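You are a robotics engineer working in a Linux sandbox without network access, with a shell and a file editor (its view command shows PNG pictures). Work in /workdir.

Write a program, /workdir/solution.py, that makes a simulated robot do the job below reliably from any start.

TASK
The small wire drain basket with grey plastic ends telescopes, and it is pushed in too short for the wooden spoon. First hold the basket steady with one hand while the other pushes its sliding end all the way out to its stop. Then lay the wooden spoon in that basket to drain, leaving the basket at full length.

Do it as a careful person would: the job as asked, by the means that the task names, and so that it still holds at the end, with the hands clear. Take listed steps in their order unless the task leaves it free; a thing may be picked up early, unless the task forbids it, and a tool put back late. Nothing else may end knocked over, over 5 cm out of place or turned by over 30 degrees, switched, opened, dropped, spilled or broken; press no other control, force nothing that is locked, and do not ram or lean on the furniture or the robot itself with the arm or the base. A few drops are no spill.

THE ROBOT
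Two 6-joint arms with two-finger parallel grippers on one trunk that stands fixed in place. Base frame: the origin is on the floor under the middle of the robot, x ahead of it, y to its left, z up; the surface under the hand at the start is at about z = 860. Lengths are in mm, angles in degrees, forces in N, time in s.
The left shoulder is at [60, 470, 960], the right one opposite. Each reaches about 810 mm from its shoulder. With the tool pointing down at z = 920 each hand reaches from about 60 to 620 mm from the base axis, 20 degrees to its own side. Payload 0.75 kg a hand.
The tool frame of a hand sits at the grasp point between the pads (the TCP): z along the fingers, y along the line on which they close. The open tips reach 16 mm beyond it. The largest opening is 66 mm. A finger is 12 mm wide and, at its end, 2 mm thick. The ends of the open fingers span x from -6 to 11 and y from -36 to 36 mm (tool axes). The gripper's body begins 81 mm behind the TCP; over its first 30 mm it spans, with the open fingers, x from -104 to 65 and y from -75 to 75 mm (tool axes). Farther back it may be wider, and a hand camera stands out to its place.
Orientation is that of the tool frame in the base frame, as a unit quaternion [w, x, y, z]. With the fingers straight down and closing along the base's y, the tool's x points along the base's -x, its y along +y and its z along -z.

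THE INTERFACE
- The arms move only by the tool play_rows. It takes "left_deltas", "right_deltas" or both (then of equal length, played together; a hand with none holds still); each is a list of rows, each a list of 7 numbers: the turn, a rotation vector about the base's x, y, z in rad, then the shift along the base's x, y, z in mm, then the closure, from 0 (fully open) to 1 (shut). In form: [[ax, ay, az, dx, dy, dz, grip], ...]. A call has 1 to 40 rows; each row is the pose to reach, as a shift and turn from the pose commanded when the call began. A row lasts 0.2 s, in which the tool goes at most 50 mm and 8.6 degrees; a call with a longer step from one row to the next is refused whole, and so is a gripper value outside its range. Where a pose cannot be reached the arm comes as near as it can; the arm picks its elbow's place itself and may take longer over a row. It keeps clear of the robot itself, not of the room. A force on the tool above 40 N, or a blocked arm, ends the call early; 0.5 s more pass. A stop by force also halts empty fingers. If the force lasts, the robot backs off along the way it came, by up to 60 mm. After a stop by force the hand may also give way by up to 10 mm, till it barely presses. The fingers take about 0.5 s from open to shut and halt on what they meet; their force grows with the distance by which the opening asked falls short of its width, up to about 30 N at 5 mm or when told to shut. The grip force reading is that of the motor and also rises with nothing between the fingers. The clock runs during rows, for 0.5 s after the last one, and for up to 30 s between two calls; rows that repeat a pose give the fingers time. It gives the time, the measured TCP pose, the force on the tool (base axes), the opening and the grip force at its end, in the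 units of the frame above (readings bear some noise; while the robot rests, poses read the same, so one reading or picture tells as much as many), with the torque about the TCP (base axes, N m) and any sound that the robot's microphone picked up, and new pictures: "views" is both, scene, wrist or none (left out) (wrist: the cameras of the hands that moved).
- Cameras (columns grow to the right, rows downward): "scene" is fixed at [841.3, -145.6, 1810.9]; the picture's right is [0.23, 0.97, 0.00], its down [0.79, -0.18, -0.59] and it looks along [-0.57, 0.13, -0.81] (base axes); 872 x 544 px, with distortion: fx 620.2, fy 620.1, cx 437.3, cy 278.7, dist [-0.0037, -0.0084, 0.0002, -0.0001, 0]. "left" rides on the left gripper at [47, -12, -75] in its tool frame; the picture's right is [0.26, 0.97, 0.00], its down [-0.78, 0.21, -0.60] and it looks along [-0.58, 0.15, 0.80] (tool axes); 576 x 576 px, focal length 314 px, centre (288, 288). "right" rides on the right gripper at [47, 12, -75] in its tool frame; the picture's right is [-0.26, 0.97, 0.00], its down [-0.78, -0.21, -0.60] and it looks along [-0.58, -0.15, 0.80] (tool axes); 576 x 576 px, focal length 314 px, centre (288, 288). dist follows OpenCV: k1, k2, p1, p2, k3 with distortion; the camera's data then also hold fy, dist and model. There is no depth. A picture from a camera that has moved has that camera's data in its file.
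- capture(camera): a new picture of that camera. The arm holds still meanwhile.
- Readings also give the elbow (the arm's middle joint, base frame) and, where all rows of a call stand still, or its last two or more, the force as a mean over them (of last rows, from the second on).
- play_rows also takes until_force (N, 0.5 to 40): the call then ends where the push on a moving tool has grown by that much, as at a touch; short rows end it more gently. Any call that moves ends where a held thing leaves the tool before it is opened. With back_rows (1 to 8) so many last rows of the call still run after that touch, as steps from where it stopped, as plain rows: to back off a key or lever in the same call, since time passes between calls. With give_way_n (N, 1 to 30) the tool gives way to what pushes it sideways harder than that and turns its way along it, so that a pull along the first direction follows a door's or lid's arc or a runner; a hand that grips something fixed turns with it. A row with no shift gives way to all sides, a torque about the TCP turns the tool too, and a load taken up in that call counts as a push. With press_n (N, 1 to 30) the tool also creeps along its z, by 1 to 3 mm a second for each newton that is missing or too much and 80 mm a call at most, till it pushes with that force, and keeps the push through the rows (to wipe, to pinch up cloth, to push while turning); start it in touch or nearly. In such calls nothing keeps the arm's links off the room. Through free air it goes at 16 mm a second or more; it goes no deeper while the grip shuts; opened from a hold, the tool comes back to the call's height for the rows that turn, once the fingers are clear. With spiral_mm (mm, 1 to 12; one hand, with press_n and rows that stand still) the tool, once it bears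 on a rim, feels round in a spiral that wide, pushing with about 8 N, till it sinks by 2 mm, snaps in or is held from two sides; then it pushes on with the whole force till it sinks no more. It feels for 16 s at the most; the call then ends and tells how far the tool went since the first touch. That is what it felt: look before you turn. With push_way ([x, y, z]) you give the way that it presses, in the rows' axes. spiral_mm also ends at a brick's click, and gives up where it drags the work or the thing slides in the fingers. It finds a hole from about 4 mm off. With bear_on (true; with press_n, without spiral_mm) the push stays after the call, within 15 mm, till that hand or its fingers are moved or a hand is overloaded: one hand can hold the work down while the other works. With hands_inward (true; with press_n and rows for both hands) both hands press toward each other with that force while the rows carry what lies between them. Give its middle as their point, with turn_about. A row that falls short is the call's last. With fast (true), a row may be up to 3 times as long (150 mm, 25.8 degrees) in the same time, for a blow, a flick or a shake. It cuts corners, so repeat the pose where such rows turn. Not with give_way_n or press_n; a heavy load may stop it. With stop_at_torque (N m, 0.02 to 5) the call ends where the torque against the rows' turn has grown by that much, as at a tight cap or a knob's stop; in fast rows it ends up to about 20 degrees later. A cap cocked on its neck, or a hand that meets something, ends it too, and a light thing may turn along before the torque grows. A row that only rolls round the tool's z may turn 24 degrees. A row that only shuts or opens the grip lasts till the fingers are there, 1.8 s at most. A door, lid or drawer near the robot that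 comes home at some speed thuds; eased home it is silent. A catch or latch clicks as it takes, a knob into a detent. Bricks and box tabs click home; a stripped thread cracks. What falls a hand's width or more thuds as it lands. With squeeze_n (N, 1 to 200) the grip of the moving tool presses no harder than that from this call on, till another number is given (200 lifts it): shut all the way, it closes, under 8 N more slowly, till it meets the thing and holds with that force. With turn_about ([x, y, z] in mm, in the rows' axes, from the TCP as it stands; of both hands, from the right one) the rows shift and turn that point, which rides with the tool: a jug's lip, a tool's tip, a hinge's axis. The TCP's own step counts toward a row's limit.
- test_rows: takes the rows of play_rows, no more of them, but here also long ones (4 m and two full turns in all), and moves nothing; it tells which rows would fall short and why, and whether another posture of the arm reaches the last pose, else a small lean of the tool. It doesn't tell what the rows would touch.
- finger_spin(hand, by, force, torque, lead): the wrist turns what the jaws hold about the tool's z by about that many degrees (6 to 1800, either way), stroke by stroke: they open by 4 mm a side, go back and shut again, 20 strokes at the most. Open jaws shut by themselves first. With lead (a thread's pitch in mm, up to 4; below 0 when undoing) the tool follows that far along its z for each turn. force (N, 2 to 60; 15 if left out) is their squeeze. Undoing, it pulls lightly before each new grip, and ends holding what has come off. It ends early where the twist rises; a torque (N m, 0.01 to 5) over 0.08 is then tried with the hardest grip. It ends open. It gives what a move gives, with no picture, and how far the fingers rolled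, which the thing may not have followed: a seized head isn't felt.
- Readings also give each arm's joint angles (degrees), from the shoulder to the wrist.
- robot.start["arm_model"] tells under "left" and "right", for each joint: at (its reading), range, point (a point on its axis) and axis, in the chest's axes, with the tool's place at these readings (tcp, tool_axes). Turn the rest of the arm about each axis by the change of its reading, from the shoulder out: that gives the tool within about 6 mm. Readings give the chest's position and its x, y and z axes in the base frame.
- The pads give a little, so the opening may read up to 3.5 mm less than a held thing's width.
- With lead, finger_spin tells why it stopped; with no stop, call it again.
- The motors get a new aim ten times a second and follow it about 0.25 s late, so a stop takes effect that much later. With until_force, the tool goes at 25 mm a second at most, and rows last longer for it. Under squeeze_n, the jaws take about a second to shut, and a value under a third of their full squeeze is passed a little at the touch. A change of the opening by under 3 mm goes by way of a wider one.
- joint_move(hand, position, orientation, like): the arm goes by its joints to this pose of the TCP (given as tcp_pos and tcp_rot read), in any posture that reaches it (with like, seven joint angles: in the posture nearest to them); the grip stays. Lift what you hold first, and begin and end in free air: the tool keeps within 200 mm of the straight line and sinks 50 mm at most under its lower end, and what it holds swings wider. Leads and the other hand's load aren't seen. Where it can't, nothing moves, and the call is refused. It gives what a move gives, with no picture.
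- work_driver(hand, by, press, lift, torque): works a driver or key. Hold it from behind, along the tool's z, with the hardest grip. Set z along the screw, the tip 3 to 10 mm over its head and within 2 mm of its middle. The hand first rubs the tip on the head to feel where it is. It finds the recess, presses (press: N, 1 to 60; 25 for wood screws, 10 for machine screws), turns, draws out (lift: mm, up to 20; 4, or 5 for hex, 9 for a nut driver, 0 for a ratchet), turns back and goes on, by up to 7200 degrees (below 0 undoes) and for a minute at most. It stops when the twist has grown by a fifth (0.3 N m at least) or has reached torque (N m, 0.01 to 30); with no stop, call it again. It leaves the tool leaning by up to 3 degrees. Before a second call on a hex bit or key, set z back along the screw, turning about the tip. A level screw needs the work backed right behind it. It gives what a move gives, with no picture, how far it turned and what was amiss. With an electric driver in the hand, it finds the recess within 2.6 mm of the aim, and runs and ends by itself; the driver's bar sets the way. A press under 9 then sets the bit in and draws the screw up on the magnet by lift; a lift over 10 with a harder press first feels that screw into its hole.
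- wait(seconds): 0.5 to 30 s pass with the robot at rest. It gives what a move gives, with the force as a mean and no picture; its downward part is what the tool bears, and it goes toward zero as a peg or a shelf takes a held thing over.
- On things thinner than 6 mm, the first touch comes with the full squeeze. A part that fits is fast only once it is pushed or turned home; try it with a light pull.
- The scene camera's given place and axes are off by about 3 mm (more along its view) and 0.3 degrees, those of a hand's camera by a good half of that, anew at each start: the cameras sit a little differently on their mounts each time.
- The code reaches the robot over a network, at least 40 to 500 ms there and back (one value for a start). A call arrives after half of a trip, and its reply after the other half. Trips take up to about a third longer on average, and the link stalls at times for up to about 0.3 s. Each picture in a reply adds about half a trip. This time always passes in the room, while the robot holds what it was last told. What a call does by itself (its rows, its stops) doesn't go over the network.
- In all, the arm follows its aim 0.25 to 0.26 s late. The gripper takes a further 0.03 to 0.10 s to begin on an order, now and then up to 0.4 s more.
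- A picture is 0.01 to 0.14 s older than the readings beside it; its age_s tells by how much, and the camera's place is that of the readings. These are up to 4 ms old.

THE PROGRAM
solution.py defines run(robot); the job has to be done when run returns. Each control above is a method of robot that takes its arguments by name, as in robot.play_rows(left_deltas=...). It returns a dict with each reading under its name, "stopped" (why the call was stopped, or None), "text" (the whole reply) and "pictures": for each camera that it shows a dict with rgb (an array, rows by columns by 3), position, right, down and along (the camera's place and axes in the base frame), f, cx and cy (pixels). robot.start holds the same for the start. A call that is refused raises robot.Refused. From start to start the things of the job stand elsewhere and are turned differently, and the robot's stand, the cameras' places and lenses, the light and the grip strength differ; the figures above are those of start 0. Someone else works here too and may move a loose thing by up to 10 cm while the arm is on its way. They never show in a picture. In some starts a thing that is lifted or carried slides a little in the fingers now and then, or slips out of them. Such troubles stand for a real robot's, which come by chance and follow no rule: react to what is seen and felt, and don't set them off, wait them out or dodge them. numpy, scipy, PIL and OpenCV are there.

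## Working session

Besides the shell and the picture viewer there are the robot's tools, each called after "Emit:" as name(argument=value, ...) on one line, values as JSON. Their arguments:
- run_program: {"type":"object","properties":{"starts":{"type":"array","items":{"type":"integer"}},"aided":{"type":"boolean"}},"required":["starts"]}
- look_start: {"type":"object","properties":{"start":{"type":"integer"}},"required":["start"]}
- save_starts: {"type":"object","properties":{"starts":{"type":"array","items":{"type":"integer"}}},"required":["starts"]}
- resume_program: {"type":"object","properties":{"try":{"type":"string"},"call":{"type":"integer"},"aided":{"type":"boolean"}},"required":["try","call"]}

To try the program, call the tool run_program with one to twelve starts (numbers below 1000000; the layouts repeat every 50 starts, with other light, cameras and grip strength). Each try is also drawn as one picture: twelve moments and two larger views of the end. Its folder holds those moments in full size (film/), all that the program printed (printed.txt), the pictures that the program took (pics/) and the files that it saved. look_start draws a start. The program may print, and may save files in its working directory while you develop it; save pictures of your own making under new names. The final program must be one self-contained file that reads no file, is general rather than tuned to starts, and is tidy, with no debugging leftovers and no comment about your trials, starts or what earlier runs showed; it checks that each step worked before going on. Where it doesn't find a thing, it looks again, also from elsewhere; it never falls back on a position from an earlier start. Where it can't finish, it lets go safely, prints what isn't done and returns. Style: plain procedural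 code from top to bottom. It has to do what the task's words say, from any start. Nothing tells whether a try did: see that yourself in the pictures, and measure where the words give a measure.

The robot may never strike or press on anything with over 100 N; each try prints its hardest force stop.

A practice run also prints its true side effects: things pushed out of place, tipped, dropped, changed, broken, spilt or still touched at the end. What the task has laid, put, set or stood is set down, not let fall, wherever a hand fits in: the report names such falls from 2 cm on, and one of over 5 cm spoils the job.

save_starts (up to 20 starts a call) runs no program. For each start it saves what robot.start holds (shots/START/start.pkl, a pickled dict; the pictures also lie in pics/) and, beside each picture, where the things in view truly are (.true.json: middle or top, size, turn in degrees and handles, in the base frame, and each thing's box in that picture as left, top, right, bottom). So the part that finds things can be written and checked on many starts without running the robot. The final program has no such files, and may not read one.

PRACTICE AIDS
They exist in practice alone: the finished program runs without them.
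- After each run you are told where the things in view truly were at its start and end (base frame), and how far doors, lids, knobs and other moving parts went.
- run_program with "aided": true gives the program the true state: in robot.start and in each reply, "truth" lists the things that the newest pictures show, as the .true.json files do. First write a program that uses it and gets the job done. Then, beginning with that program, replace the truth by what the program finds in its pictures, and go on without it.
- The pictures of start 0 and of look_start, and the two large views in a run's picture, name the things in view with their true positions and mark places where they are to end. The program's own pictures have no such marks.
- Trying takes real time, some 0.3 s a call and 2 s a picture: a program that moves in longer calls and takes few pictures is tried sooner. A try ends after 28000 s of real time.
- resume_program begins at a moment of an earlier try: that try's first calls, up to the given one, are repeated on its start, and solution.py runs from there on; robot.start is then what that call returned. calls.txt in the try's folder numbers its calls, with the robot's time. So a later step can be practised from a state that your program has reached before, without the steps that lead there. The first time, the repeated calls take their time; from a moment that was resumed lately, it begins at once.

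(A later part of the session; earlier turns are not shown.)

```bash
cd /workdir; cat src/c_move.py src/d_plan.py
```

```text
# ---------------------------------------------------------------- moving

def tool_pose(rig, hand):
    reading = rig["reading"]
    w, x, y, z = reading[hand + "_tcp_rot"]
    return pose(reading[hand + "_tcp_pos"], Rotation.from_quat([x, y, z, w]).as_matrix())


def opening(rig, hand):
    return rig["reading"][hand + "_grip_width"]


def line(start, end, step):
    """Poses along a straight move, at most a step and 8 degrees apart."""
    shift, rotation = end[:3, 3] - start[:3, 3], rotation_between(start, end)
    count = int(max(np.linalg.norm(shift) / step, np.degrees(np.linalg.norm(rotation)) / 8)) + 1
    shares = np.arange(1, count + 1)[:, None] / count
    return pose(start[:3, 3] + shares * shift, Rotation.from_rotvec(shares * rotation).as_matrix() @ start[:3, :3])


def command_for(arm, joints, senses):
    """The pose to command so that joints which trail by their friction come to rest at these angles.

    A sense is 1 for a joint that last turned up its scale and -1 for one that turned down it.
    The shoulder's friction grows with the arm's reach.
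    """
    tool = links_for(arm, joints)[1]
    reach = np.linalg.norm((tool[..., :3, 3] - 100 * tool[..., :3, 2] - arm["shoulder"])[..., :2], axis=-1)
    slack = np.array([0.12, 0.0, 0.3, 0.12, 0.2, 0.12]) + np.multiply.outer(reach, [0, 0.002, 0, 0, 0, 0])
    sag = np.array([0.0, 0.0, 0.45, 0.0, 0.1, 0.0]) + np.multiply.outer(reach, [0, 0.0028, 0, 0, 0, 0])
    return links_for(arm, joints - sag + slack * senses)[1]


def send(rig, hand, origin, commands, **options):
    """Play some poses as rows from the pose last commanded. Gives the reason of an early stop, or None."""
    rows = [[*rotation_between(origin, tool).tolist(), *(tool - origin)[:3, 3].tolist(), rig["closure"][hand]]
            for tool in commands]
    try:
        rig["reading"] = rig["robot"].play_rows(**{hand + "_deltas": rows}, **options)
    except rig["robot"].Refused as refusal:
        return str(refusal)
    if rig["reading"]["stopped"]:
        rig["senses"][hand][:] = SAGGING
    return rig["reading"]["stopped"]


def play(rig, hand, path):
    """Take a hand along some poses, reckoned from where it is read. Gives the reason of an early stop, or None."""
    arm, senses = rig["arm"][hand], rig["senses"][hand]
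    joints = joints_for(arm, np.array([tool_pose(rig, hand), *path]))
    commands = [command_for(arm, joints[0], senses)]
    for last, wanted in zip(joints, joints[1:]):
        turning = (np.abs(wanted - last) > 0.04) & (np.sign(wanted - last) != senses)
        senses[turning] = np.sign(wanted - last)[turning]
        if turning[1]:
            commands.extend(line(commands[-1], command_for(arm, last, senses), 45))
        commands.extend(line(commands[-1], command_for(arm, wanted, senses), 45))
    for first in range(0, len(commands) - 1, 40):
        stopped = send(rig, hand, commands[first], commands[first + 1:first + 41])
        if stopped:
            return stopped
    return None


def slide_to(rig, hand, goal, step=15.0):
    return play(rig, hand, line(tool_pose(rig, hand), goal, step))


def miss(rig, hand, goal):
    return np.linalg.norm((tool_pose(rig, hand) - goal)[:3, 3])


def settle_at(rig, hand, goal, within=3.0, step=15.0):
    """Move in a line and correct until the reading agrees or a second stop comes. True where the hand got near the goal."""
    stops = 0
    for _ in range(4):
        stops += bool(slide_to(rig, hand, goal, step))
        if stops > 1 or miss(rig, hand, goal) < within:
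            break
    return miss(rig, hand, goal) < within + 8


def set_opening(rig, hand, width, **options):
    """Open or shut a hand where it stands, going on where a stop halts the fingers."""
    rig["closure"][hand] = float(np.clip(1 - width / OPEN_WIDTH, 0, 1))
    for _ in range(3):
        if not send(rig, hand, np.eye(4), [np.eye(4)] * 2, **options):
            break


def joint_path(arm, waypoints):
    """Poses along straight moves of the joints through some waypoints."""
    path = []
    for start, end in zip(waypoints, waypoints[1:]):
        fine = links_for(arm, np.linspace(joints_for(arm, start), joints_for(arm, end), 41))[1]
        length = max(np.linalg.norm(np.diff(fine[:, :3, 3], axis=0), axis=1).max() / 32,
                     max(np.linalg.norm(rotation_between(a, b)) for a, b in zip(fine, fine[1:])) / np.radians(6.5))
        count = int(40 * length) + 2
        path.extend(links_for(arm, np.linspace(joints_for(arm, start), joints_for(arm, end), count))[1][1:])


def raised(arm, tool, height):
    """A pose at least this high, drawn toward the shoulder as far as the reach demands."""
    inward = np.r_[(arm["shoulder"] - tool[:3, 3])[:2], 0]
    inward /= np.linalg.norm(inward)
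    tools = shifted(tool, np.outer(np.arange(0, 200, 10), inward) + [0, 0, max(height - tool[2, 3], 0)])
    return tools[np.argmin(strain(arm, tools) + 0.1 * np.arange(len(tools)))]


def parking_pose(rig, hand):
    return pose(rig["arm"][hand]["shoulder"] + [240, 0, 170], DOWN)


def route(rig, hand, goal):
    """A path through free air over the things on the counter that keeps clear of the other arm."""
    arm, start, other = rig["arm"][hand], tool_pose(rig, hand), tool_pose(rig, OTHER[hand])
    lowest = min(TABLE + 135, start[2, 3] - 20, goal[2, 3] - 20)
    far = np.linalg.norm((goal - start)[:3, 3]) > 90 or np.linalg.norm(rotation_between(start, goal)) > 0.6
    options = [] if far else [[start, goal]]
    for height in (TABLE + 185, TABLE + 250):
        options.append([start, raised(arm, start, height), raised(arm, goal, height), goal])
    options.append([start, raised(arm, start, TABLE + 250), parking_pose(rig, hand), raised(arm, goal, TABLE + 250), goal])
    best = None
    for waypoints in options:
        path = joint_path(arm, waypoints)
        gap = min(arms_gap(rig, {hand: tool, OTHER[hand]: other}) for tool in path[::-2])
        if path[:, 2, 3].min() >= lowest and (best is None or gap > best[1]):
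            best = (path, gap)
        if best is not None and best[1] > 45:
            break
    return path if best is None else best[0]


def travel(rig, hand, goal):
    """Carry a hand through free air to a pose. True where it got there."""
    for _ in range(2):
        if not play(rig, hand, route(rig, hand, goal)):
            return settle_at(rig, hand, goal, 5.0)
    return False


def look(rig, camera):
    picture = rig["robot"].capture(camera=camera)["pictures"][camera]
    if camera == "scene":
        return make_view(picture)
    return make_view(picture, tool_pose(rig, camera), opening(rig, camera))


# ---------------------------------------------------------------- the arms and what they must keep clear of

def arm_geometry(start, hand):
    model = start["arm_model"][hand]
    shoulder, elbow, wrist = (np.array(model["point"][k]) for k in (1, 3, 5))
    return {"shoulder": shoulder + start["chest position"], "upper": np.linalg.norm(elbow - shoulder),
            "fore": np.linalg.norm(wrist - elbow), "hand": np.linalg.norm(np.array(model["tcp"]) - wrist)}


def joints_for(arm, tool):
    """Waist, upper arm's lean, elbow's bend and three wrist angles. The bend is 0 out of reach."""
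    wrist = tool[..., :3, 3] - arm["hand"] * tool[..., :3, 2] - arm["shoulder"]
    upper, fore = arm["upper"], arm["fore"]
    waist = np.degrees(np.arctan2(wrist[..., 1], wrist[..., 0]))
    bend = np.arccos(np.clip(((wrist ** 2).sum(-1) - upper ** 2 - fore ** 2) / (2 * upper * fore), -1, 1))
    lean = (np.arctan2(np.hypot(wrist[..., 0], wrist[..., 1]), wrist[..., 2])
            - np.arctan2(fore * np.sin(bend), upper + fore * np.cos(bend)))
    rest = np.swapaxes(turn("z", waist) @ turn("y", np.degrees(lean + bend)), -1, -2) @ tool[..., :3, :3]
    angles = (lean, bend, np.arctan2(rest[..., 1, 2], rest[..., 0, 2]), np.arccos(np.clip(rest[..., 2, 2], -1, 1)),
              np.arctan2(rest[..., 2, 1], -rest[..., 2, 0]))
    return np.stack([waist, *np.degrees(angles)], -1)


def links_for(arm, joints):
    """Elbow and tool pose for some joint angles."""
    waist, lean, bend, roll, pitch, spin = np.moveaxis(joints, -1, 0)
    elbow = arm["shoulder"] + arm["upper"] * (turn("z", waist) @ turn("y", lean))[..., 2]
    forearm = turn("z", waist) @ turn("y", lean + bend)
    axes = forearm @ turn("z", roll) @ turn("y", pitch) @ turn("z", spin)
    return elbow, pose(elbow + arm["fore"] * forearm[..., 2] + arm["hand"] * axes[..., 2], axes)


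def shortfall(value, good, bad):
    """A cost that is 0 at a good value, rises to 1 near a bad one and is prohibitive beyond."""
    share = np.maximum((value - good) / (bad - good), 0)
    return share ** 2 + 100 * (share >= 1)


def cheapest(plans):
    return min((plan for plan in plans if plan is not None and plan["cost"] < 100), key=lambda plan: plan["cost"], default=None)


def strain(arm, tool):
    """The cost of the posture for a tool pose: high near a joint's limit or a straight arm.

    The elbow's friction reads as a force on the tool, the more so the nearer the elbow is to
    the line from shoulder to tool, until it sets off the stop on force.
    """
    joints = joints_for(arm, tool)
    _, lean, bend, roll, pitch, spin = np.moveaxis(joints, -1, 0)
    elbow, reach = links_for(arm, joints)[0] - arm["shoulder"], tool[..., :3, 3] - arm["shoulder"]
    lever = np.linalg.norm(np.cross(elbow, reach), axis=-1) / np.linalg.norm(reach, axis=-1)
    return (5 * shortfall(lever, 210, 120) + shortfall(bend, 36, 18) + shortfall(bend, 135, 155) + shortfall(lean, 68, 78)
            + shortfall(np.abs(roll), 90, 140) + shortfall(pitch, 112, 122) + shortfall(pitch, 30, 12)
            + shortfall(np.abs(spin), 140, 165))


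def shunned(rig, hand, tools):
    """The cost of tool poses that resemble those of attempts which failed."""
    cost = np.zeros(tools.shape[:-2])
    for tool in rig["failed"][hand]:
        near = np.linalg.norm((tools - tool)[..., :3, 3], axis=-1) < 60
        cost += 1.5 * (near & ((tools * tool)[..., :3, :3].sum((-1, -2)) > 2.9))
    return cost


def body_points():
    """Points over the gripper's rail, its two cameras and the wrist, in the tool frame."""
    boxes = (((-30, 25), (-76, 76), (-118, -78)), ((25, 66), (-22, 22), (-85, -65)),
             ((-108, -30), (-25, 25), (-135, -88)), ((-35, 35), (-35, 35), (-235, -118)))
    ticks = [[np.linspace(a, b, int(np.ceil((b - a) / step)) + 1) for a, b in box] for box, step in zip(boxes, (20, 22, 26, 40))]
    return np.array([point for axes in ticks for point in itertools.product(*axes)])


def finger_points(width):
    rings = np.array([finger_corners(width, side).reshape(4, 4, 3) for side in (-1, 1)])
    return np.concatenate([(rings[:, :-1] + k * np.diff(rings, axis=1)).reshape(-1, 3) for k in (0, 0.25, 0.5, 0.75)])


def basket_gap(points, slide):
    """The least distance from points in the basket's frame to its ends, sides and floor, or the counter."""
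    far = SLIDING_EDGE + slide
    boxes = (((FIXED_EDGE, 0, 0), (FIXED_WALL, HALF_WIDTH, RIM)), ((SLIDING_WALL + slide, 0, 0), (far, HALF_WIDTH, RIM)),
             ((FIXED_EDGE, 79, 0), (far, HALF_WIDTH, RIM - 4)), ((FIXED_EDGE, 0, 0), (far, HALF_WIDTH, FLOOR)))
    folded = np.stack([points[..., 0], np.abs(points[..., 1]), points[..., 2]], -1)
    gaps = [np.linalg.norm(folded - np.clip(folded, low, high), axis=-1) for low, high in boxes]
    return np.min([*gaps, points[..., 2]], axis=(0, -1))


def outside_basket(basket, points):
    """How far the nearest of some points lies outside the basket's outline, seen from above."""
    u, v, _ = np.moveaxis(apply(np.linalg.inv(level_frame(basket)), points), -1, 0)
    return np.max([FIXED_EDGE - u, u - SLIDING_EDGE - basket[3], np.abs(v) - HALF_WIDTH], axis=0).min(-1, initial=1000)


def extended(basket):
    return np.r_[basket[:3], TRAVEL, basket[4:]]


def overhang(rig, frame, points):
    """How far points reach out of the space between the robot and the basket, where other things stand."""
    corners = apply(frame, [[u, v, 0] for u in (FIXED_EDGE, SLIDING_EDGE + TRAVEL) for v in (-HALF_WIDTH, HALF_WIDTH)])[:, :2]
    front = [rig["arm"][hand]["shoulder"][:2] + [ahead, 0] for hand in HANDS for ahead in (-200, 330)]
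    hull = cv2.convexHull(np.float32([*corners, *front]))[:, 0].astype(float)
    edges = np.roll(hull, -1, 0) - hull
    normals = np.c_[edges[:, 1], -edges[:, 0]] / np.linalg.norm(edges, axis=1)[:, None]
    outside = (points[..., :2] @ normals.T - (normals * hull).sum(1)).max(-1)
    return np.minimum(outside, TABLE + 240 - points[..., 2]).max(-1)


def arm_points(arm, tool):
    """Points over a whole arm, and the thickness round each."""
    elbow, _ = links_for(arm, joints_for(arm, tool))
    wrist = tool[:3, 3] - arm["hand"] * tool[:3, 2]
    links = np.r_[np.linspace(arm["shoulder"], elbow, 8), np.linspace(elbow, wrist, 10)]
    hand = apply(tool, np.r_[body_points()[::2], finger_corners(OPEN_WIDTH, 1), finger_corners(OPEN_WIDTH, -1)])
    return np.r_[links, hand], np.r_[np.full(len(links), 45.0), np.full(len(hand), 4.0)]


def arms_gap(rig, tools):
    (a, thick_a), (b, thick_b) = (arm_points(rig["arm"][hand], tools[hand]) for hand in HANDS)
    return (np.linalg.norm(a[:, None] - b[None], axis=-1) - thick_a[:, None] - thick_b).min()


def lookout(rig, point):
    """A hand and a pose from which its camera looks down on a point of the counter from well above all things."""
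    ticks = np.arange(-180, 181, 30)
    x, y, lean, spin = np.array(list(itertools.product(ticks, ticks, (0, 15, 30, 45), range(-135, 136, 45)))).T
    tips = np.stack([point[0] + x, point[1] + y, np.full(len(x), TABLE + 265)], -1)
    plans = []
    for hand in HANDS:
        outward = tips - rig["arm"][hand]["shoulder"]
        heading = np.degrees(np.arctan2(outward[:, 1], outward[:, 0]))
        tools = pose(tips, turn("z", heading) @ turn("y", -lean) @ turn("z", spin) @ DOWN)
        sight = np.r_[point[:2], TABLE] - apply(tools, [CAMERA_PLACE])[:, 0]
        sight /= np.linalg.norm(sight, axis=1)[:, None]
        costs = (strain(rig["arm"][hand], tools) + 40 * (1 + sight[:, 2]) + (spin / 135) ** 2
                 + 20 * (1 - (sight * (tools[:, :3, :3] @ CAMERA_AXIS)).sum(1)))
        plans.append({"cost": costs.min(), "hand": hand, "tool": tools[costs.argmin()]})
    return cheapest(plans)


# ---------------------------------------------------------------- planning the two hands at the basket

def end_approaches(forward_leans, spins):
    """Ways to stand over an end of the basket: offset across it, two leans and the tool's axes."""
    v, side, forward, spin = np.array(list(itertools.product(
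        (-60, -30, 0, 30, 60), np.arange(-56, 57, 8), forward_leans, spins))).T
    return v, side, forward, turn("y", -forward) @ turn("x", side) @ turn("z", spin) @ DOWN


def backed_off(tool, height):
    """The pose drawn back along the fingers until it is this much higher."""
    return shifted(tool, height * tool[..., :3, 2] / tool[..., 2:3, 2])


def stations_cost(rig, hand, frame, stations):
    """The cost of reach and clearance over some (tool pose in the basket's frame, slide) pairs."""
    costs = []
    for local, slide in stations:
        tool = frame @ local
        reach = strain(rig["arm"][hand], tool)
        cost, some = reach.copy(), reach < 100
        cost[some] += shortfall(basket_gap(apply(local[some], body_points()), slide), 25, 6)
        cost[some] += (np.maximum(overhang(rig, frame, apply(tool[some], body_points()[::2])) + 15, 0) / 35) ** 2
        costs.append(cost)
    return np.max(costs, axis=0)


def view_cost(local):
    """The cost of a hand camera that looks along the counter rather than down on it."""
    return 1.5 * (1 + (local[..., :3, :3] @ CAMERA_AXIS)[..., 2]) ** 2


def hold_options(rig, hand, frame, spot_frame, slide):
    """Grips on the rim of the fixed end, best first, in the basket's frame. They must also serve at the spot's frame."""
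    v, side, forward, axes = end_approaches(np.arange(-32, 41, 8), (-90, 90))
    rim = np.stack([np.full(len(v), (FIXED_WALL + FIXED_EDGE) / 2), v, np.full(len(v), RIM)], -1)
    grips = pose(rim + 10 * axes[..., 2], axes)
    stations = ((grips, slide), (backed_off(grips, HOVER), slide))
    cost = np.maximum(stations_cost(rig, hand, frame, stations), stations_cost(rig, hand, spot_frame, stations))
    cost += (side / 45) ** 2 + ((forward - 10) / 24) ** 2 + 0.4 * (v / 60) ** 2 + view_cost(grips)
    cost += 0.5 * (axes[:, 1, 0] * v < 0) + shunned(rig, hand, frame @ grips)
    return [(cost[i], grips[i]) for i in np.argsort(cost)[:60] if cost[i] < 100]


def push_options(rig, hand, frame, slide):
    """Ways to set fingers against the inside of the sliding end, best first: cost, pose and opening.

    Shut fingers push where there is room. An open hand astride the rim pushes with its inner
    finger where the end moves toward the arm, and two fingertips do it at the edge of the reach.
    """
    ways = ((0, (-90, 90), np.arange(-8, 57, 8), 45, 16, 0.0),
            (OPEN_WIDTH, (-90, 90), np.arange(-32, 17, 8), 52, 0, 0.4),
            (26, (0, 180), np.arange(24, 65, 8), 56, 30, 0.5))
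    options = []
    for width, spins, leans, tip_height, liked, extra in ways:
        v, side, forward, axes = end_approaches(leans, spins)
        fingers = finger_points(width) @ np.swapaxes(axes, -1, -2)
        pushing = np.ones(fingers.shape[:2], bool)
        if width == OPEN_WIDTH:
            pushing = np.outer(axes[:, 0, 1], finger_points(width)[:, 1]) < 0
        height = tip_height - np.where(pushing, fingers[..., 2], 99).min(1)
        pushing &= fingers[..., 2] + height[:, None] < RIM + 3
        lead = np.where(pushing, fingers[..., 0], -99).max(1)
        touches = pose(np.stack([SLIDING_WALL + slide - lead, v, height], -1), axes)
        before = shifted(touches, [-RUN_UP, 0, 0])
        after = shifted(touches, [TRAVEL - slide + 10, 0, 0])
        cost = stations_cost(rig, hand, frame, ((before, slide), (backed_off(before, HOVER), slide), (after, TRAVEL + 10)))
        cost += extra + (side / 50) ** 2 + ((forward - liked) / 32) ** 2 + 0.8 * (v / 60) ** 2 + view_cost(touches)
        across = np.where(fingers[..., 2] + height[:, None] < RIM, np.abs(fingers[..., 1] + v[:, None]), 0).max(1)
        cost += shortfall(across, 55, 72) + shortfall(fingers[..., 2].min(1) + height, 30, 14) + shunned(rig, hand, frame @ touches)
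        options += [(cost[i], touches[i], width) for i in np.flatnonzero(cost < 100)]
    return sorted(options, key=lambda option: option[0])[:60]


def plan_hands(rig, basket, spot):
    """Choose the holding hand, its grip and the other hand's push for a basket that is first set at a spot."""
    slide, frame = basket[3], level_frame(spot)
    pairs = []
    for holder in HANDS:
        pushes = push_options(rig, OTHER[holder], frame, slide)
        holds = hold_options(rig, holder, level_frame(basket), frame, slide) if pushes else []
        pairs += [(a + b, holder, grip, touch, width) for (a, grip), (b, touch, width) in itertools.product(holds, pushes)]
    best = {"cost": 100}
    for cost, holder, grip, touch, width in sorted(pairs, key=lambda pair: pair[0])[:400]:
        if cost >= best["cost"]:
            break
        before = shifted(touch, [-RUN_UP, 0, 0])
        stations = (before, backed_off(before, HOVER), shifted(touch, [TRAVEL - slide, 0, 0]))
        gap = min(arms_gap(rig, {holder: frame @ grip, OTHER[holder]: frame @ tool}) for tool in stations)
        cost += 2 * shortfall(gap, 70, 25)
        if cost < best["cost"]:
            best = {"cost": cost, "holder": holder, "grip": grip, "touch": touch, "width": width, "spot": spot}
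    return best


def basket_spots(basket, home):
    """Where the basket may stand to be extended, each with the cost of getting it there.

    That is where it is, or a little aside, nearer or turned from its home, the place where it was first seen.
    """
    spots = [(0.0, basket)]
    middle = [[(FIXED_WALL + SLIDING_WALL) / 2, 0, 0]]
    for x, y, yaw in itertools.product((0, -12, -24, -36), range(-36, 37, 12), range(-21, 22, 7)):
        spot = np.r_[home[:3] + [x, y, yaw], basket[3:]]
        shift = apply(level_frame(spot), middle) - apply(level_frame(home), middle)
        if max(np.hypot(x, y), np.linalg.norm(shift)) <= LEEWAY:
            spots.append((1 + np.linalg.norm((spot - basket)[:2]) / 30 + abs(wrap(spot[2] - basket[2])) / 14, spot))
    return spots


def plan_extension(rig, basket, home, obstacles):
    """Choose a spot where the full length has room and is in reach, and the work of both hands there, or None."""
    ranked = []
    for cost, spot in basket_spots(basket, home):
        cost += min(max(1 - outside_basket(extended(spot), obstacles) / 10, 0) ** 2, 60)
        end = apply(level_frame(spot), [[SLIDING_WALL + TRAVEL, 0, 0]])[0]
        reach = min(np.linalg.norm(end - arm["shoulder"]) for arm in rig["arm"].values())
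        ranked.append((cost + (max(reach - 600, 0) / 55) ** 2, cost, spot))
    best = None
    for count, (rough, cost, spot) in enumerate(sorted(ranked, key=lambda entry: entry[0])[:40]):
        if best is not None and (count > 7 or rough + 1 > best["cost"]):
            break
        plan = plan_hands(rig, basket, spot)
        best = cheapest([best, {**plan, "cost": plan["cost"] + cost}])
    return best
```

```bash
cd /workdir; cat src/e_plan2.py
```

```text
# ---------------------------------------------------------------- planning the spoon's way

def spoon_points():
    return spoon_shape()["pieces"].reshape(-1, 3)


def spoon_grips():
    """Grips across the handle with the fingertips level with its underside, in the spoon's frame, and their costs."""
    u, tilt, side, spin = np.array(list(itertools.product((-20, -5, 10, 25), np.arange(-36, 37, 6), (-12, 0, 12), (0, 180)))).T
    axes = turn("y", tilt) @ turn("x", side) @ turn("z", spin) @ DOWN
    tips = np.stack([u, np.zeros(len(u)), 7 * np.abs(np.sin(np.radians(tilt))) + np.abs(side) / 3], -1)
    grips = pose(tips - TIP * axes[..., 2], axes)
    return grips, ((u + 20) / 28) ** 2 + (tilt / 30) ** 2 + (side / 12) ** 2 + view_cost(grips)


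def gripper_gap(basket, tools, width):
    """The clearance between the basket and grippers at some poses, leaving out the fingers' ends."""
    fingers = finger_points(width)
    points = np.r_[body_points()[body_points()[:, 2] > -120], fingers[fingers[:, 2] < -10][::3]]
    return basket_gap(apply(np.linalg.inv(level_frame(basket)) @ tools, points), basket[3])


def reach_costs(rig, hand, frames):
    """For each of some frames of the spoon and each grip, the cost of reaching it and of standing over it."""
    tools = frames[:, None] @ spoon_grips()[0]
    return np.maximum(strain(rig["arm"][hand], tools), strain(rig["arm"][hand], shifted(tools, [0, 0, HOVER])))


def basket_beds(rig, hand, basket):
    """For each grip, the best pose of the spoon on the basket's floor, in the basket's frame, and its cost."""
    middle = (FIXED_WALL + SLIDING_WALL + TRAVEL) / 2
    u, v, yaw, roll, way = np.array(list(itertools.product(
        np.arange(-24, 25, 12), np.arange(-24, 25, 12), np.arange(-18, 19, 6), np.arange(-16, 17, 8), (0, 180)))).T
    beds = pose(np.stack([middle + u, v, np.full(len(u), FLOOR)], -1), turn("z", way + yaw) @ turn("x", roll))
    points = apply(beds, spoon_points())
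    fits = (shortfall(np.abs(points[..., 0] - middle).max(1), 135, 168)
            + shortfall(np.abs(points[..., 1]).max(1), 36, 68) + (roll / 16) ** 2)
    beds, fits = beds[fits < 100], fits[fits < 100]
    choices = []
    for grip in spoon_grips()[0]:
        tools = level_frame(basket) @ beds @ grip
        costs = fits + strain(rig["arm"][hand], shifted(tools, [0, 0, CARRY - FLOOR]))
        some = np.argsort(costs)[:80]
        costs = costs[some] + 2 * shortfall(gripper_gap(basket, tools[some], RELEASE_WIDTH), 24, 4)
        choices.append((beds[some[costs.argmin()]], costs.min()))
    return [np.array(column) for column in zip(*choices)]


def counter_spots(spoon, basket):
    """Frames on the free strip of counter before the basket where the spoon could change hands, and their costs."""
    x, y, yaw = np.array(list(itertools.product((0, 25, 50, 75), np.arange(-240, 241, 30), np.arange(-45, 46, 15)))).T
    spots = pose(np.stack([spoon[0] + x, y, np.full(len(x), TABLE)], -1), turn("z", spoon[2] + yaw))
    points = apply(spots, spoon_points())
    front = apply(level_frame(spoon), spoon_points())[:, 0].min()
    costs = (2 * shortfall(outside_basket(basket, points), 80, 25) + shortfall(points[..., 0].min(1), front + 20, front - 15)
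             + shortfall(points[..., 0].max(1), 400, 480) + ((y - spoon[1]) / 250) ** 2)
    return spots[costs < 100], costs[costs < 100]


def plan_laying(rig, spoon, basket):
    """Choose a hand, its grip on the spoon and where it lays it. None where the arms can't do it.

    The bed is in the basket's frame. While the basket is short, or where no one hand reaches
    both things well, the plan has a spot on the counter instead, from which the spoon can be taken on.
    """
    grips, grip_costs = spoon_grips()
    frame, long_basket = level_frame(spoon), extended(basket)
    spots, spot_costs = counter_spots(spoon, long_basket)
    clearance = 2 * shortfall(gripper_gap(basket, frame @ grips, PICK_WIDTH), 24, 4)
    picks = {hand: grip_costs + clearance + reach_costs(rig, hand, frame[None])[0] + shunned(rig, hand, frame @ grips)
             for hand in HANDS}
    beds = {hand: basket_beds(rig, hand, long_basket) for hand in HANDS}
    plans = []
    if basket[3] >= FULL:
        for hand in HANDS:
            turned = level_frame(basket)[:3, :3] @ beds[hand][0][:, :3, 0].T
            costs = picks[hand] + beds[hand][1] + 0.25 * (1 - frame[:3, 0] @ turned)
            k = costs.argmin()
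            plans.append({"cost": costs[k], "hand": hand, "grip": grips[k], "bed": beds[hand][0][k]})
    if len(spots):
        there = {hand: reach_costs(rig, hand, spots) for hand in HANDS}
        onward = np.min([(there[hand] + grip_costs + beds[hand][1]).min(1) for hand in HANDS], axis=0)
        for hand in HANDS:
            costs = RELAY_COST + picks[hand] + there[hand] + (spot_costs + onward)[:, None]
            i, k = np.unravel_index(costs.argmin(), costs.shape)
            plans.append({"cost": costs[i, k], "hand": hand, "grip": grips[k], "spot": spots[i]})
    return cheapest(plans)
```

```bash
cd /workdir; cat src/f_job.py
```

```text
# ---------------------------------------------------------------- looking and approaching

def withdraw(rig, hand):
    """Draw a hand back along its fingers, open it and park it."""
    for _ in range(4):
        tool = tool_pose(rig, hand)
        if tool[2, 3] < TABLE + 120:
            slide_to(rig, hand, backed_off(tool, TABLE + 135 - tool[2, 3]), 12)
    if rig["closure"][hand] > 0:
        set_opening(rig, hand, OPEN_WIDTH)
    for _ in range(2):
        if miss(rig, hand, parking_pose(rig, hand)) > 25:
            travel(rig, hand, parking_pose(rig, hand))


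def views_of_counter(rig, points):
    """The scene camera's view and then, if more are asked for, a hand camera's from over each of some points."""
    yield look(rig, "scene")
    for point in points:
        plan = lookout(rig, point)
        if plan is not None:
            travel(rig, plan["hand"], plan["tool"])
            view = look(rig, plan["hand"])
            withdraw(rig, plan["hand"])
            yield view


def find_basket(rig, last):
    """The basket's place and slide, or None. The last place only tells which end is which."""
    for view in views_of_counter(rig, ([450, 150], [450, -100], [300, 50])):
        for slides in ([0.0] if last is None else [last[3]], [0.0, 55.0, TRAVEL]):
            place, match = search_basket(view, slides, last)
            note('find_basket', place, match)
            if match > LEAST_MATCH:
                return np.r_[place[:4], 0, 0, 0]
    return None


def find_spoon(rig, basket):
    """The spoon's place, on the counter or in the basket, or None."""
    middle = apply(level_frame(basket), [[(FIXED_WALL + SLIDING_WALL + basket[3]) / 2, 0, 0]])[0]
    for view in views_of_counter(rig, (middle, [300, -150], [300, 150])):
        place, match = search_spoon(view)
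        note('find_spoon', place, match)
        if match > LEAST_MATCH:
            inside = outside_basket(basket, level_frame(place)[None, :3, 3]) < -15
            return np.r_[place[:3], 0, FLOOR * inside, 0, 0]
    return None


def locate(rig, hand, shape_of, place):
    """A hand camera's view, and where it shows a thing that is expected at a place, or None."""
    view = look(rig, hand)
    found, match = best_fit(view, shape_of, [place])
    note('locate', hand, shape_of.__name__, found, match)
    if match < GOOD_MATCH or np.linalg.norm((found - place)[:2]) > 20:
        found, match = best_fit(view, shape_of, [place, *guesses(view, shape_of, place, 130, np.arange(-40, 41, 5.0), 4)])
        note('  again', found, match)
    return view, found if match > LEAST_MATCH else None


def survey(rig, basket):
    """Look down on the counter beyond the sliding end, past open and past shut fingers. Gives points of things there."""
    plan = lookout(rig, apply(level_frame(basket), [[SLIDING_EDGE + TRAVEL / 2, 0, 0]])[0])
    hand, points = plan["hand"], np.zeros((0, 3))
    travel(rig, hand, plan["tool"])
    for width in (OPEN_WIDTH, 0):
        set_opening(rig, hand, width)
        view, seen = locate(rig, hand, basket_shape, basket)
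        if seen is not None:
            points = np.r_[points, apply(level_frame(basket), things_beyond(view, seen))]
    withdraw(rig, hand)
    return points[points[:, 0] > CLEAR_FRONT]


def approach(rig, hand, shape_of, place, stations, follow=False):
    """Take a hand to some poses in a thing's frame, looking for the thing at each and centring on it.

    Gives the thing's place as this hand sees it. Gives None where it is lost, or where it has
    been moved, unless the hand is to follow it.
    """
    planned, stations = place, list(stations)
    for _ in range(len(stations) + 3):
        if not travel(rig, hand, target(place, stations[0])):
            return None
        _, place = locate(rig, hand, shape_of, place)
        if place is None:
            return None
        if not follow and (abs(wrap(place[2] - planned[2])) > 15 or np.linalg.norm((place - planned)[:2]) > 45):
            return None
        error = miss(rig, hand, target(place, stations[0]))
        if len(stations) == 1 and error < 22:
            return place if error < 7 or settle_at(rig, hand, target(place, stations[0]), 5.0) else None
        if len(stations) > 1 and error < 30:
            stations.pop(0)
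    return None


def touch_down(rig, hand, goal):
    """Lower a hand in small steps over a pose until it is held up by what lies below, then ease its push."""
    settle_at(rig, hand, shifted(goal, [0, 0, 16]), step=8)
    stalls = 0
    for _ in range(14):
        height = tool_pose(rig, hand)[2, 3] - goal[2, 3]
        stopped = slide_to(rig, hand, shifted(goal, [0, 0, height - 4]), 3)
        note('  touch', (tool_pose(rig, hand) - goal)[:3, 3], rig["reading"][hand + "_force"])
        stalls = stalls + 1 if tool_pose(rig, hand)[2, 3] - goal[2, 3] > height - 1.8 else 0
        if stopped and height < 20:
            return True
        if stalls > (height > 8):
            send(rig, hand, np.eye(4), [shifted(np.eye(4), [0, 0, 2 + 4 * stalls])])
            return True
    return False


# ---------------------------------------------------------------- extending the basket

def take_hold(rig, plan, basket):
    """Grip the rim of the fixed end and slide the basket to its spot, if that is elsewhere. True where that worked."""
    hand, grip = plan["holder"], plan["grip"]
    place = approach(rig, hand, basket_shape, basket, [backed_off(grip, height) for height in (HOVER + 35, HOVER - 10, 38)])
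    if place is None or not settle_at(rig, hand, target(place, grip), step=8):
        return False
    set_opening(rig, hand, 0, squeeze_n=25)
    note('held', opening(rig, hand))
    if not 18 < opening(rig, hand) < 54:
        return False
    if plan["spot"] is basket:
        return True
    move = level_frame(plan["spot"]) @ np.linalg.inv(level_frame(basket))
    shift = (move @ level_frame(basket) @ grip - level_frame(basket) @ grip)[:3, 3]
    tool = tool_pose(rig, hand)
    return settle_at(rig, hand, pose(tool[:3, 3] + shift, move[:3, :3] @ tool[:3, :3]), step=4)


def push_out(rig, plan, place):
    """Push the sliding end from inside till the hands stop moving apart. True where they did so at the full length."""
    holder, hand = plan["holder"], OTHER[plan["holder"]]
    along, touch, held = level_frame(place)[:3, 0], target(place, plan["touch"]), tool_pose(rig, holder)
    way = TRAVEL - place[3]

    def advance(which, start):
        return (tool_pose(rig, which) - start)[:3, 3] @ along

    for share in (0.4, 1.0):
        slide_to(rig, hand, shifted(touch, share * (way - 10) * along), 6)
    stalls, at_stop = 0, False
    for _ in range(16):
        spread = advance(hand, touch) - advance(holder, held)
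        stopped = slide_to(rig, hand, shifted(touch, (advance(hand, touch) + 6) * along), 3)
        gain = advance(hand, touch) - advance(holder, held) - spread
        note('  push', spread + gain - way, gain, advance(holder, held))
        if not stopped:
            stalls = stalls + 1 if gain < 2.5 else 0
        at_stop = stalls >= 2 and spread > way - 14
        if at_stop or stalls >= 3 or spread > way + 30:
            break
    slide_to(rig, hand, shifted(tool_pose(rig, hand), [0, 0, 8] - 20 * along), 6)
    note('  backed', advance(holder, held))
    return at_stop


def extend_basket(rig, plan, basket):
    """Hold the basket with one hand while the other pushes its end out.

    Gives True where the stop was felt, False where the push ended short and None where it didn't begin.
    """
    note('extend', plan['holder'], plan['cost'], plan['width'], (plan['spot'] - basket)[:3])
    holder, hand, at_stop = plan["holder"], OTHER[plan["holder"]], None
    if take_hold(rig, plan, basket):
        before = shifted(plan["touch"], [-RUN_UP, 0, 0])
        place = approach(rig, hand, basket_shape, plan["spot"], [backed_off(before, height) for height in (HOVER + 35, HOVER - 10)])
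        if place is not None:
            set_opening(rig, hand, plan["width"])
            if settle_at(rig, hand, target(place, before), step=8):
                at_stop = push_out(rig, plan, place)
        if not at_stop:
            rig["failed"][hand].append(level_frame(plan["spot"]) @ plan["touch"])
    else:
        rig["failed"][holder].append(level_frame(basket) @ plan["grip"])
    withdraw(rig, hand)
    set_opening(rig, holder, OPEN_WIDTH)
    withdraw(rig, holder)
    return at_stop


# ---------------------------------------------------------------- moving the spoon

def holds_spoon(rig, hand):
    return 8 < opening(rig, hand) < 34


def grip_spoon(rig, plan, spoon):
    """Set the fingertips down on both sides of the handle and shut them. True where they have it."""
    hand, grip = plan["hand"], plan["grip"]
    set_opening(rig, hand, PICK_WIDTH, squeeze_n=200)
    place = approach(rig, hand, spoon_shape, spoon, [backed_off(grip, height) for height in (HOVER + 45, HOVER, 40)])
    if place is None or not touch_down(rig, hand, target(place, grip)):
        return False
    set_opening(rig, hand, 0)
    note('gripped', opening(rig, hand))
    return holds_spoon(rig, hand)


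def carry(rig, hand, goal):
    """Lift the spoon over the basket's rim and carry it to a pose, turning it on the first half of the way."""
    arm, height = rig["arm"][hand], TABLE + CARRY + TIP + 25
    if tool_pose(rig, hand)[2, 3] < TABLE + 90:
        slide_to(rig, hand, shifted(tool_pose(rig, hand), [0, 0, HOVER + 10]), 10)
        note('lifted', opening(rig, hand))
    for _ in range(3):
        if not holds_spoon(rig, hand):
            return False
        start = tool_pose(rig, hand)
        halfway = pose((start + goal)[:3, 3] / 2, goal[:3, :3])
        if not play(rig, hand, joint_path(arm, [start, *(raised(arm, tool, height) for tool in (start, halfway, goal)), goal])):
            return settle_at(rig, hand, goal, 5.0) and holds_spoon(rig, hand)
    return False


def lay_in_basket(rig, plan, basket):
    """Lower the held spoon until it rests on the basket's floor. True where it does."""
    hand, local = plan["hand"], plan["bed"] @ plan["grip"]
    stations = [shifted(local, [0, 0, height]) for height in (CARRY - FLOOR, 50)]
    if not carry(rig, hand, target(basket, stations[0])):
        return False
    place = approach(rig, hand, basket_shape, basket, stations, follow=True)
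    return place is not None and holds_spoon(rig, hand) and touch_down(rig, hand, target(place, local))


def lay_on_counter(rig, hand, tool):
    return carry(rig, hand, shifted(tool, [0, 0, 60])) and touch_down(rig, hand, tool)


def move_spoon(rig, plan, spoon, basket):
    """Take the spoon to its bed or its spot. Where that fails, it is laid back where it was."""
    hand, laid = plan["hand"], False
    note('move', hand, plan['cost'], 'bed' in plan, plan['grip'][:3, 3], plan['grip'][:3, 2], plan.get('bed', plan.get('spot'))[:3, 3])
    if grip_spoon(rig, plan, spoon):
        picked_at = tool_pose(rig, hand)
        laid = lay_in_basket(rig, plan, basket) if "bed" in plan else lay_on_counter(rig, hand, plan["spot"] @ plan["grip"])
        if not laid and holds_spoon(rig, hand):
            lay_on_counter(rig, hand, picked_at)
    if not laid:
        rig["failed"][hand].append(level_frame(spoon) @ plan["grip"])
    set_opening(rig, hand, RELEASE_WIDTH)
    note('released', laid)
    withdraw(rig, hand)


def lies_in(spoon, basket):
    u, v, _ = apply(np.linalg.inv(level_frame(basket)) @ level_frame(spoon), spoon_points()).T
    return u.min() > FIXED_WALL - 10 and u.max() < SLIDING_WALL + basket[3] + 10 and np.abs(v).max() < 90


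# ---------------------------------------------------------------- the job

def do_job(rig):
    """Look, do the next step that is due, and look again. Gives what is left undone, or None."""
    basket = home = at_stop = None
    for hand in HANDS:
        withdraw(rig, hand)
    for _ in range(12):
        basket = find_basket(rig, basket)
        if basket is None:
            return "the basket was not found."
        home = basket if home is None else home
        spoon = find_spoon(rig, basket)
        if not at_stop or basket[3] < FULL:
            lying = np.zeros((0, 3)) if spoon is None else apply(level_frame(spoon), spoon_points())
            in_the_way = basket[3] < FULL and outside_basket(extended(basket), lying) < 12 and not lies_in(spoon, basket)
            plan = plan_laying(rig, spoon, basket) if in_the_way else None
            if plan is not None:
                move_spoon(rig, plan, spoon, basket)
                continue
            obstacles = np.r_[survey(rig, basket), lying]
            if at_stop is not None:
                obstacles = np.r_[obstacles, apply(level_frame(basket), [[SLIDING_EDGE + basket[3], v, 0] for v in (-60, 0, 60)])]
            note('room', float(outside_basket(extended(basket), obstacles)))
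            plan = plan_extension(rig, basket, home, obstacles)
            if plan is None:
                return "the basket is out of reach."
            note('room then', float(outside_basket(extended(plan['spot']), obstacles)))
            at_stop = extend_basket(rig, plan, basket)
            basket = extended(basket) if at_stop else basket
        elif spoon is None:
            return "the spoon was not found."
        elif lies_in(spoon, basket):
            return None
        else:
            plan = plan_laying(rig, spoon, basket)
            if plan is None:
                return "the spoon is out of reach."
            move_spoon(rig, plan, spoon, basket)
    return "out of attempts."


def run(robot):
    rig = {"robot": robot, "reading": robot.start, "arm": {hand: arm_geometry(robot.start, hand) for hand in HANDS},
           "senses": {hand: np.ones(6) for hand in HANDS}, "closure": {hand: 0.0 for hand in HANDS},
           "failed": {hand: [] for hand in HANDS}}
    undone = do_job(rig)
    print("Done." if undone is None else "Not done: " + undone)
```

```bash
cd /workdir; ls dev runs; cat dev/hooks.py; cat dev/brief.py; cat dev/t_obs2.py; cat dev/views.py; cat dev/sum.sh
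```

```text
dev:
D.pkl
an2.py
an3.py
blue.py
brief.py
calib.py
common.py
exp1.py
exp2.py
exp3.py
exp4.py
ext_ov.py
fit0.py
grip.py
hooks.py
kin.py
lib.py
m0.png
m1.png
m2.png
mk.sh
model.py
mont.py
montage.py
ov.py
rect.py
rect2.py
sp0.py
sum.sh
t1.py
t2.py
t3.py
t_ext.py
t_lay.py
t_obs.py
t_obs2.py
t_p5.py
t_plan.py
t_scene.py
tab.py
views.py
z.png
zoom.py

runs:
003_start0
004_start6
005_start11
005_start12
006_start2
006_start22
006_start5
007_start0
007_start23
008_start15
008_start19
008_start2
008_start22
008_start26
008_start36
009_start15
010_start15
011_start15
012_start26
013_start19
013_start24
013_start27
013_start29
013_start32
013_start38
013_start4
013_start8
014_start19
014_start2
014_start27
014_start32
015_start14
015_start15
015_start17
015_start23
015_start24
015_start26
015_start3
015_start4
015_start5
015_start8


# ======== development hooks
import pickle as _pk, time as _tm
np.set_printoptions(suppress=True, linewidth=200)
_F = open('debug.txt', 'w')
_print = print
def print(*a, **k): _print(*a, file=_F, flush=True, **k)
_spy = None
def _f(a):
    if isinstance(a, (np.ndarray, list)): return '[' + ' '.join(f'{x:.1f}' for x in a) + ']'
    return f'{a:.2f}' if isinstance(a, float) else str(a)
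def note(*a):
    t = _spy.truth; x = ''
    if 'drain basket' in t and 'drain basket sliding end' in t and 'wooden spoon' in t:
        b, p = t['drain basket'], t['wooden spoon']
        x = f" | B{b['centre'][0]:.0f},{b['centre'][1]:.0f},{b['yaw']:.0f},{t['drain basket sliding end']['now']:.0f} S{p['centre'][0]:.0f},{p['centre'][1]:.0f},{p['centre'][2]:.0f},{p['yaw']:.0f},{p['tilt']}"
    print(*map(_f, a), x if x != _spy.lastx else ''); _spy.lastx = x
    if a[0] in ('locate', '  again', 'find_basket', 'find_spoon'): _spy.notes.append((len(_spy.log) - 1, a))
class _Spy:
    lastx = ''; notes = []
    def __init__(s, r): s.r = r; s.start = r.start; s.Refused = r.Refused; s.n = 0; s.log = []; s.truth = {}; s.last = r.start; s.note(r.start)
    def note(s, o):
        for t in o.get('truth', []): s.truth[t['name'] + ('_top' if 'top' in t else '')] = t
    def __getattr__(s, k):
        f = getattr(s.r, k)
        def g(**kw):
            s.n += 1
            try: o = f(**kw)
            except s.Refused as e:
                print(f'  [{s.n}] {k} REFUSED', e); raise
            s.note(o)
            if 'left_tcp_pos' in o:
                s.last = o
                for h in ('left', 'right'):
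                    if h + '_deltas' in kw or kw.get('hand') == h:
                        d = kw.get(h + '_deltas')
                        print(f"  [{s.n}] t={o['time']} {h[0]} n={len(d) if d else k} d={np.round(d[-1][3:6]).astype(int) if d else ''} pos={o[h+'_tcp_pos']} F={np.round(o[h+'_force']).astype(int)} w={o[h+'_grip_width']}", {a: b for a, b in kw.items() if not a.endswith('deltas')} or '', o['stopped'] or '')
                extra = [l for l in o['text'].split('\n') if not l.startswith(('time', 'left_', 'right_', 'chest')) and 'joints allow' not in l and 'stops so far' not in l]
                if extra: print('      TEXT', ' / '.join(extra)[:300])
            for c, p in o.get('pictures', {}).items():
                s.log.append((s.n, c, {a: b for a, b in p.items()}, {a: b for a, b in s.last.items() if a.startswith(('left_', 'right_', 'time'))}, dict(s.truth)))
            return o
        return g
_run = run
def run(robot):
    global _spy
    spy = _spy = _Spy(robot)
    try: _run(spy)
    finally:
        for e in spy.log: e[2]['rgb'] = cv2.imencode('.png', e[2]['rgb'])[1] if not _SLIM else None
        _pk.dump(spy.log, open('log.pkl', 'wb')); _pk.dump(spy.notes, open('notes.pkl', 'wb'))
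_SLIM = False
import sys,re,glob
for d in sorted(glob.glob('runs/%s_start*'%sys.argv[1]),key=lambda d:int(d.split('start')[1])):
    L=open(d+'/debug.txt').read().split('\n');out=[];st=''
    for l in L:
        m=re.search(r'\| (B\S+) (S\S+)',l)
        if m: B,S=m.groups()
        w=l.split()
        if not w: continue
        if 'stopped in' in l and l.startswith('  ['): out.append('STOP'+w[0]+re.search(r'hand\): (.{0,45})',l+'hand): ').group(1).replace('the force on the tool passed its limit at','F').split('(')[0])
        elif w[0]=='find_basket': out.append(f"fb{float(w[4]):.0f}/{w[8]}")
        elif w[0]=='find_spoon': out.append('fs'+w[8])
        elif w[0]=='room': out.append('r'+str(round(float(w[2] if w[1]=='then' else w[1]))))
        elif w[0]=='extend': out.append(f"EXT {w[1][0]} c{float(w[2]):.1f} w{w[3][:2]} {' '.join(w[4:7]).replace('.0','')}")
        elif w[0]=='held': out.append('h'+w[1][:2])
        elif w[0]=='backed': out.append(f'bk{float(w[1]):.0f}')
        elif w[0]=='move': out.append(f"MV {w[1][0]} c{float(w[2]):.1f} {'bed' if w[3]=='True' else 'spot'}")
        elif w[0] in('gripped','lifted'): out.append(w[0][0]+w[1][:2])
        elif w[0]=='released': out.append('rel'+w[1][0]+(' '+S if 'S' in dir() else ''))
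        elif w[0]=='again': out.append('ag'+w[8])
        elif w[0]=='locate' and float(w[10])<0.65: out.append('lo'+w[10])
        elif w[0] in('Done.','Not'): out.append(l)
    print(d.split('start')[1]+':',' '.join(out))
import sys; sys.path.insert(0,'dev')
from views import *
ims=[]
for a in sys.argv[1:]:
    run,k=a.split(':');E=[e for e in entries('runs/'+run) if e['kind']=='basket'][int(k):int(k)+2]
    for e in E:
        V=viewof(e);pl=e['place'];im=overlay(e,V,basket_shape(pl[3]),pl);F=seen_frame(V,pl)
        for p in project(V,apply(F,things_beyond(V,pl)))*2+.5: cv2.circle(im,tuple(p.astype(int)),1,(0,0,255),-1)
        P=project(V,apply(F,[[171,-94,0],[306,-94,0],[306,94,0],[171,94,0]]))*2+0.5;cv2.polylines(im,[P.astype(np.int32)],False,(255,0,0),1)
        ims.append(im);print(run,round(e['match'],2),pl.round(1))
sheet(ims,4,0.55)
import sys,glob; sys.path.insert(0,'dev')
from common import *
from lib import *
np.set_printoptions(suppress=True,linewidth=200)
def toolof(r,h):
    w,x,y,z=r[h+'_tcp_rot'];return pose(r[h+'_tcp_pos'],Rotation.from_quat([x,y,z,w]).as_matrix())
def entries(run):
    L=pickle.load(open(run+'/log.pkl','rb'));N=pickle.load(open(run+'/notes.pkl','rb'));D={}
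    for i,a in N:
        if a[0]=='locate': D[i]=dict(kind=a[2][:-6],place=a[3],match=a[4])
        elif a[0]=='  again': D[i].update(place=a[1],match=a[2])
        else: D[i]=dict(kind='scene_'+a[0][5:],place=a[1],match=a[2])
    out=[]
    for i,(n,c,p,r,t) in enumerate(L):
        e=D.get(i,dict(kind='other'));e.update(run=run,n=n,cam=c,pic=p,read=r,truth=t);out.append(e)
    return out
def rgbof(e): return cv2.imdecode(e['pic']['rgb'],1)
def viewof(e):
    p={**e['pic'],'rgb':rgbof(e)};c=e['cam']
    return make_view(p) if c=='scene' else make_view(p,toolof(e['read'],c),e['read'][c+'_grip_width'])
def overlay(e,V,shape,place):
    im=rgbof(e)[...,::-1].copy();d=cv2.resize(draw(V,shape,place),im.shape[1::-1])
    cs,_=cv2.findContours((d>0.5).astype(np.uint8),cv2.RETR_LIST,cv2.CHAIN_APPROX_NONE);cv2.drawContours(im,cs,-1,(0,255,0),1);return im
def sheet(ims,n,sc,f='dev/m0.png'):
    ims=[cv2.resize(i,None,fx=sc,fy=sc,interpolation=cv2.INTER_AREA) for i in ims]
    while len(ims)%n: ims.append(0*ims[0])
    cv2.imwrite(f,np.vstack([np.hstack(ims[i:i+n]) for i in range(0,len(ims),n)]))
def heat(e,V,stuff):
    a,u=V[stuff];g=np.clip(a/0.2*255+ (60 if stuff=='plastic' else 0),0,255).astype(np.uint8);im=np.dstack([g,g,g]);im[u==0]=(90,0,0);return cv2.resize(im,rgbof(e).shape[1::-1])
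# usage: sum.sh [-a] runs...   (-a: with locate/touch/push lines)
pat='^(locate|  touch|  push|      TEXT stops so far: [0-9]*, the hardest at [0-9]* N$)'
if [ "$1" = "-a" ]; then pat='^(      TEXT stops so far: [0-9]*, the hardest at [0-9]* N$)'; shift; fi
for d in "$@"; do echo "== $d"; grep -v '^  \[' $d/debug.txt | grep -Ev "$pat" | sed 's/\.0 / /g; s/\.0\]/]/g; s/_shape//; s/ 0 0 0\]/]/' | cut -c1-140; done
```

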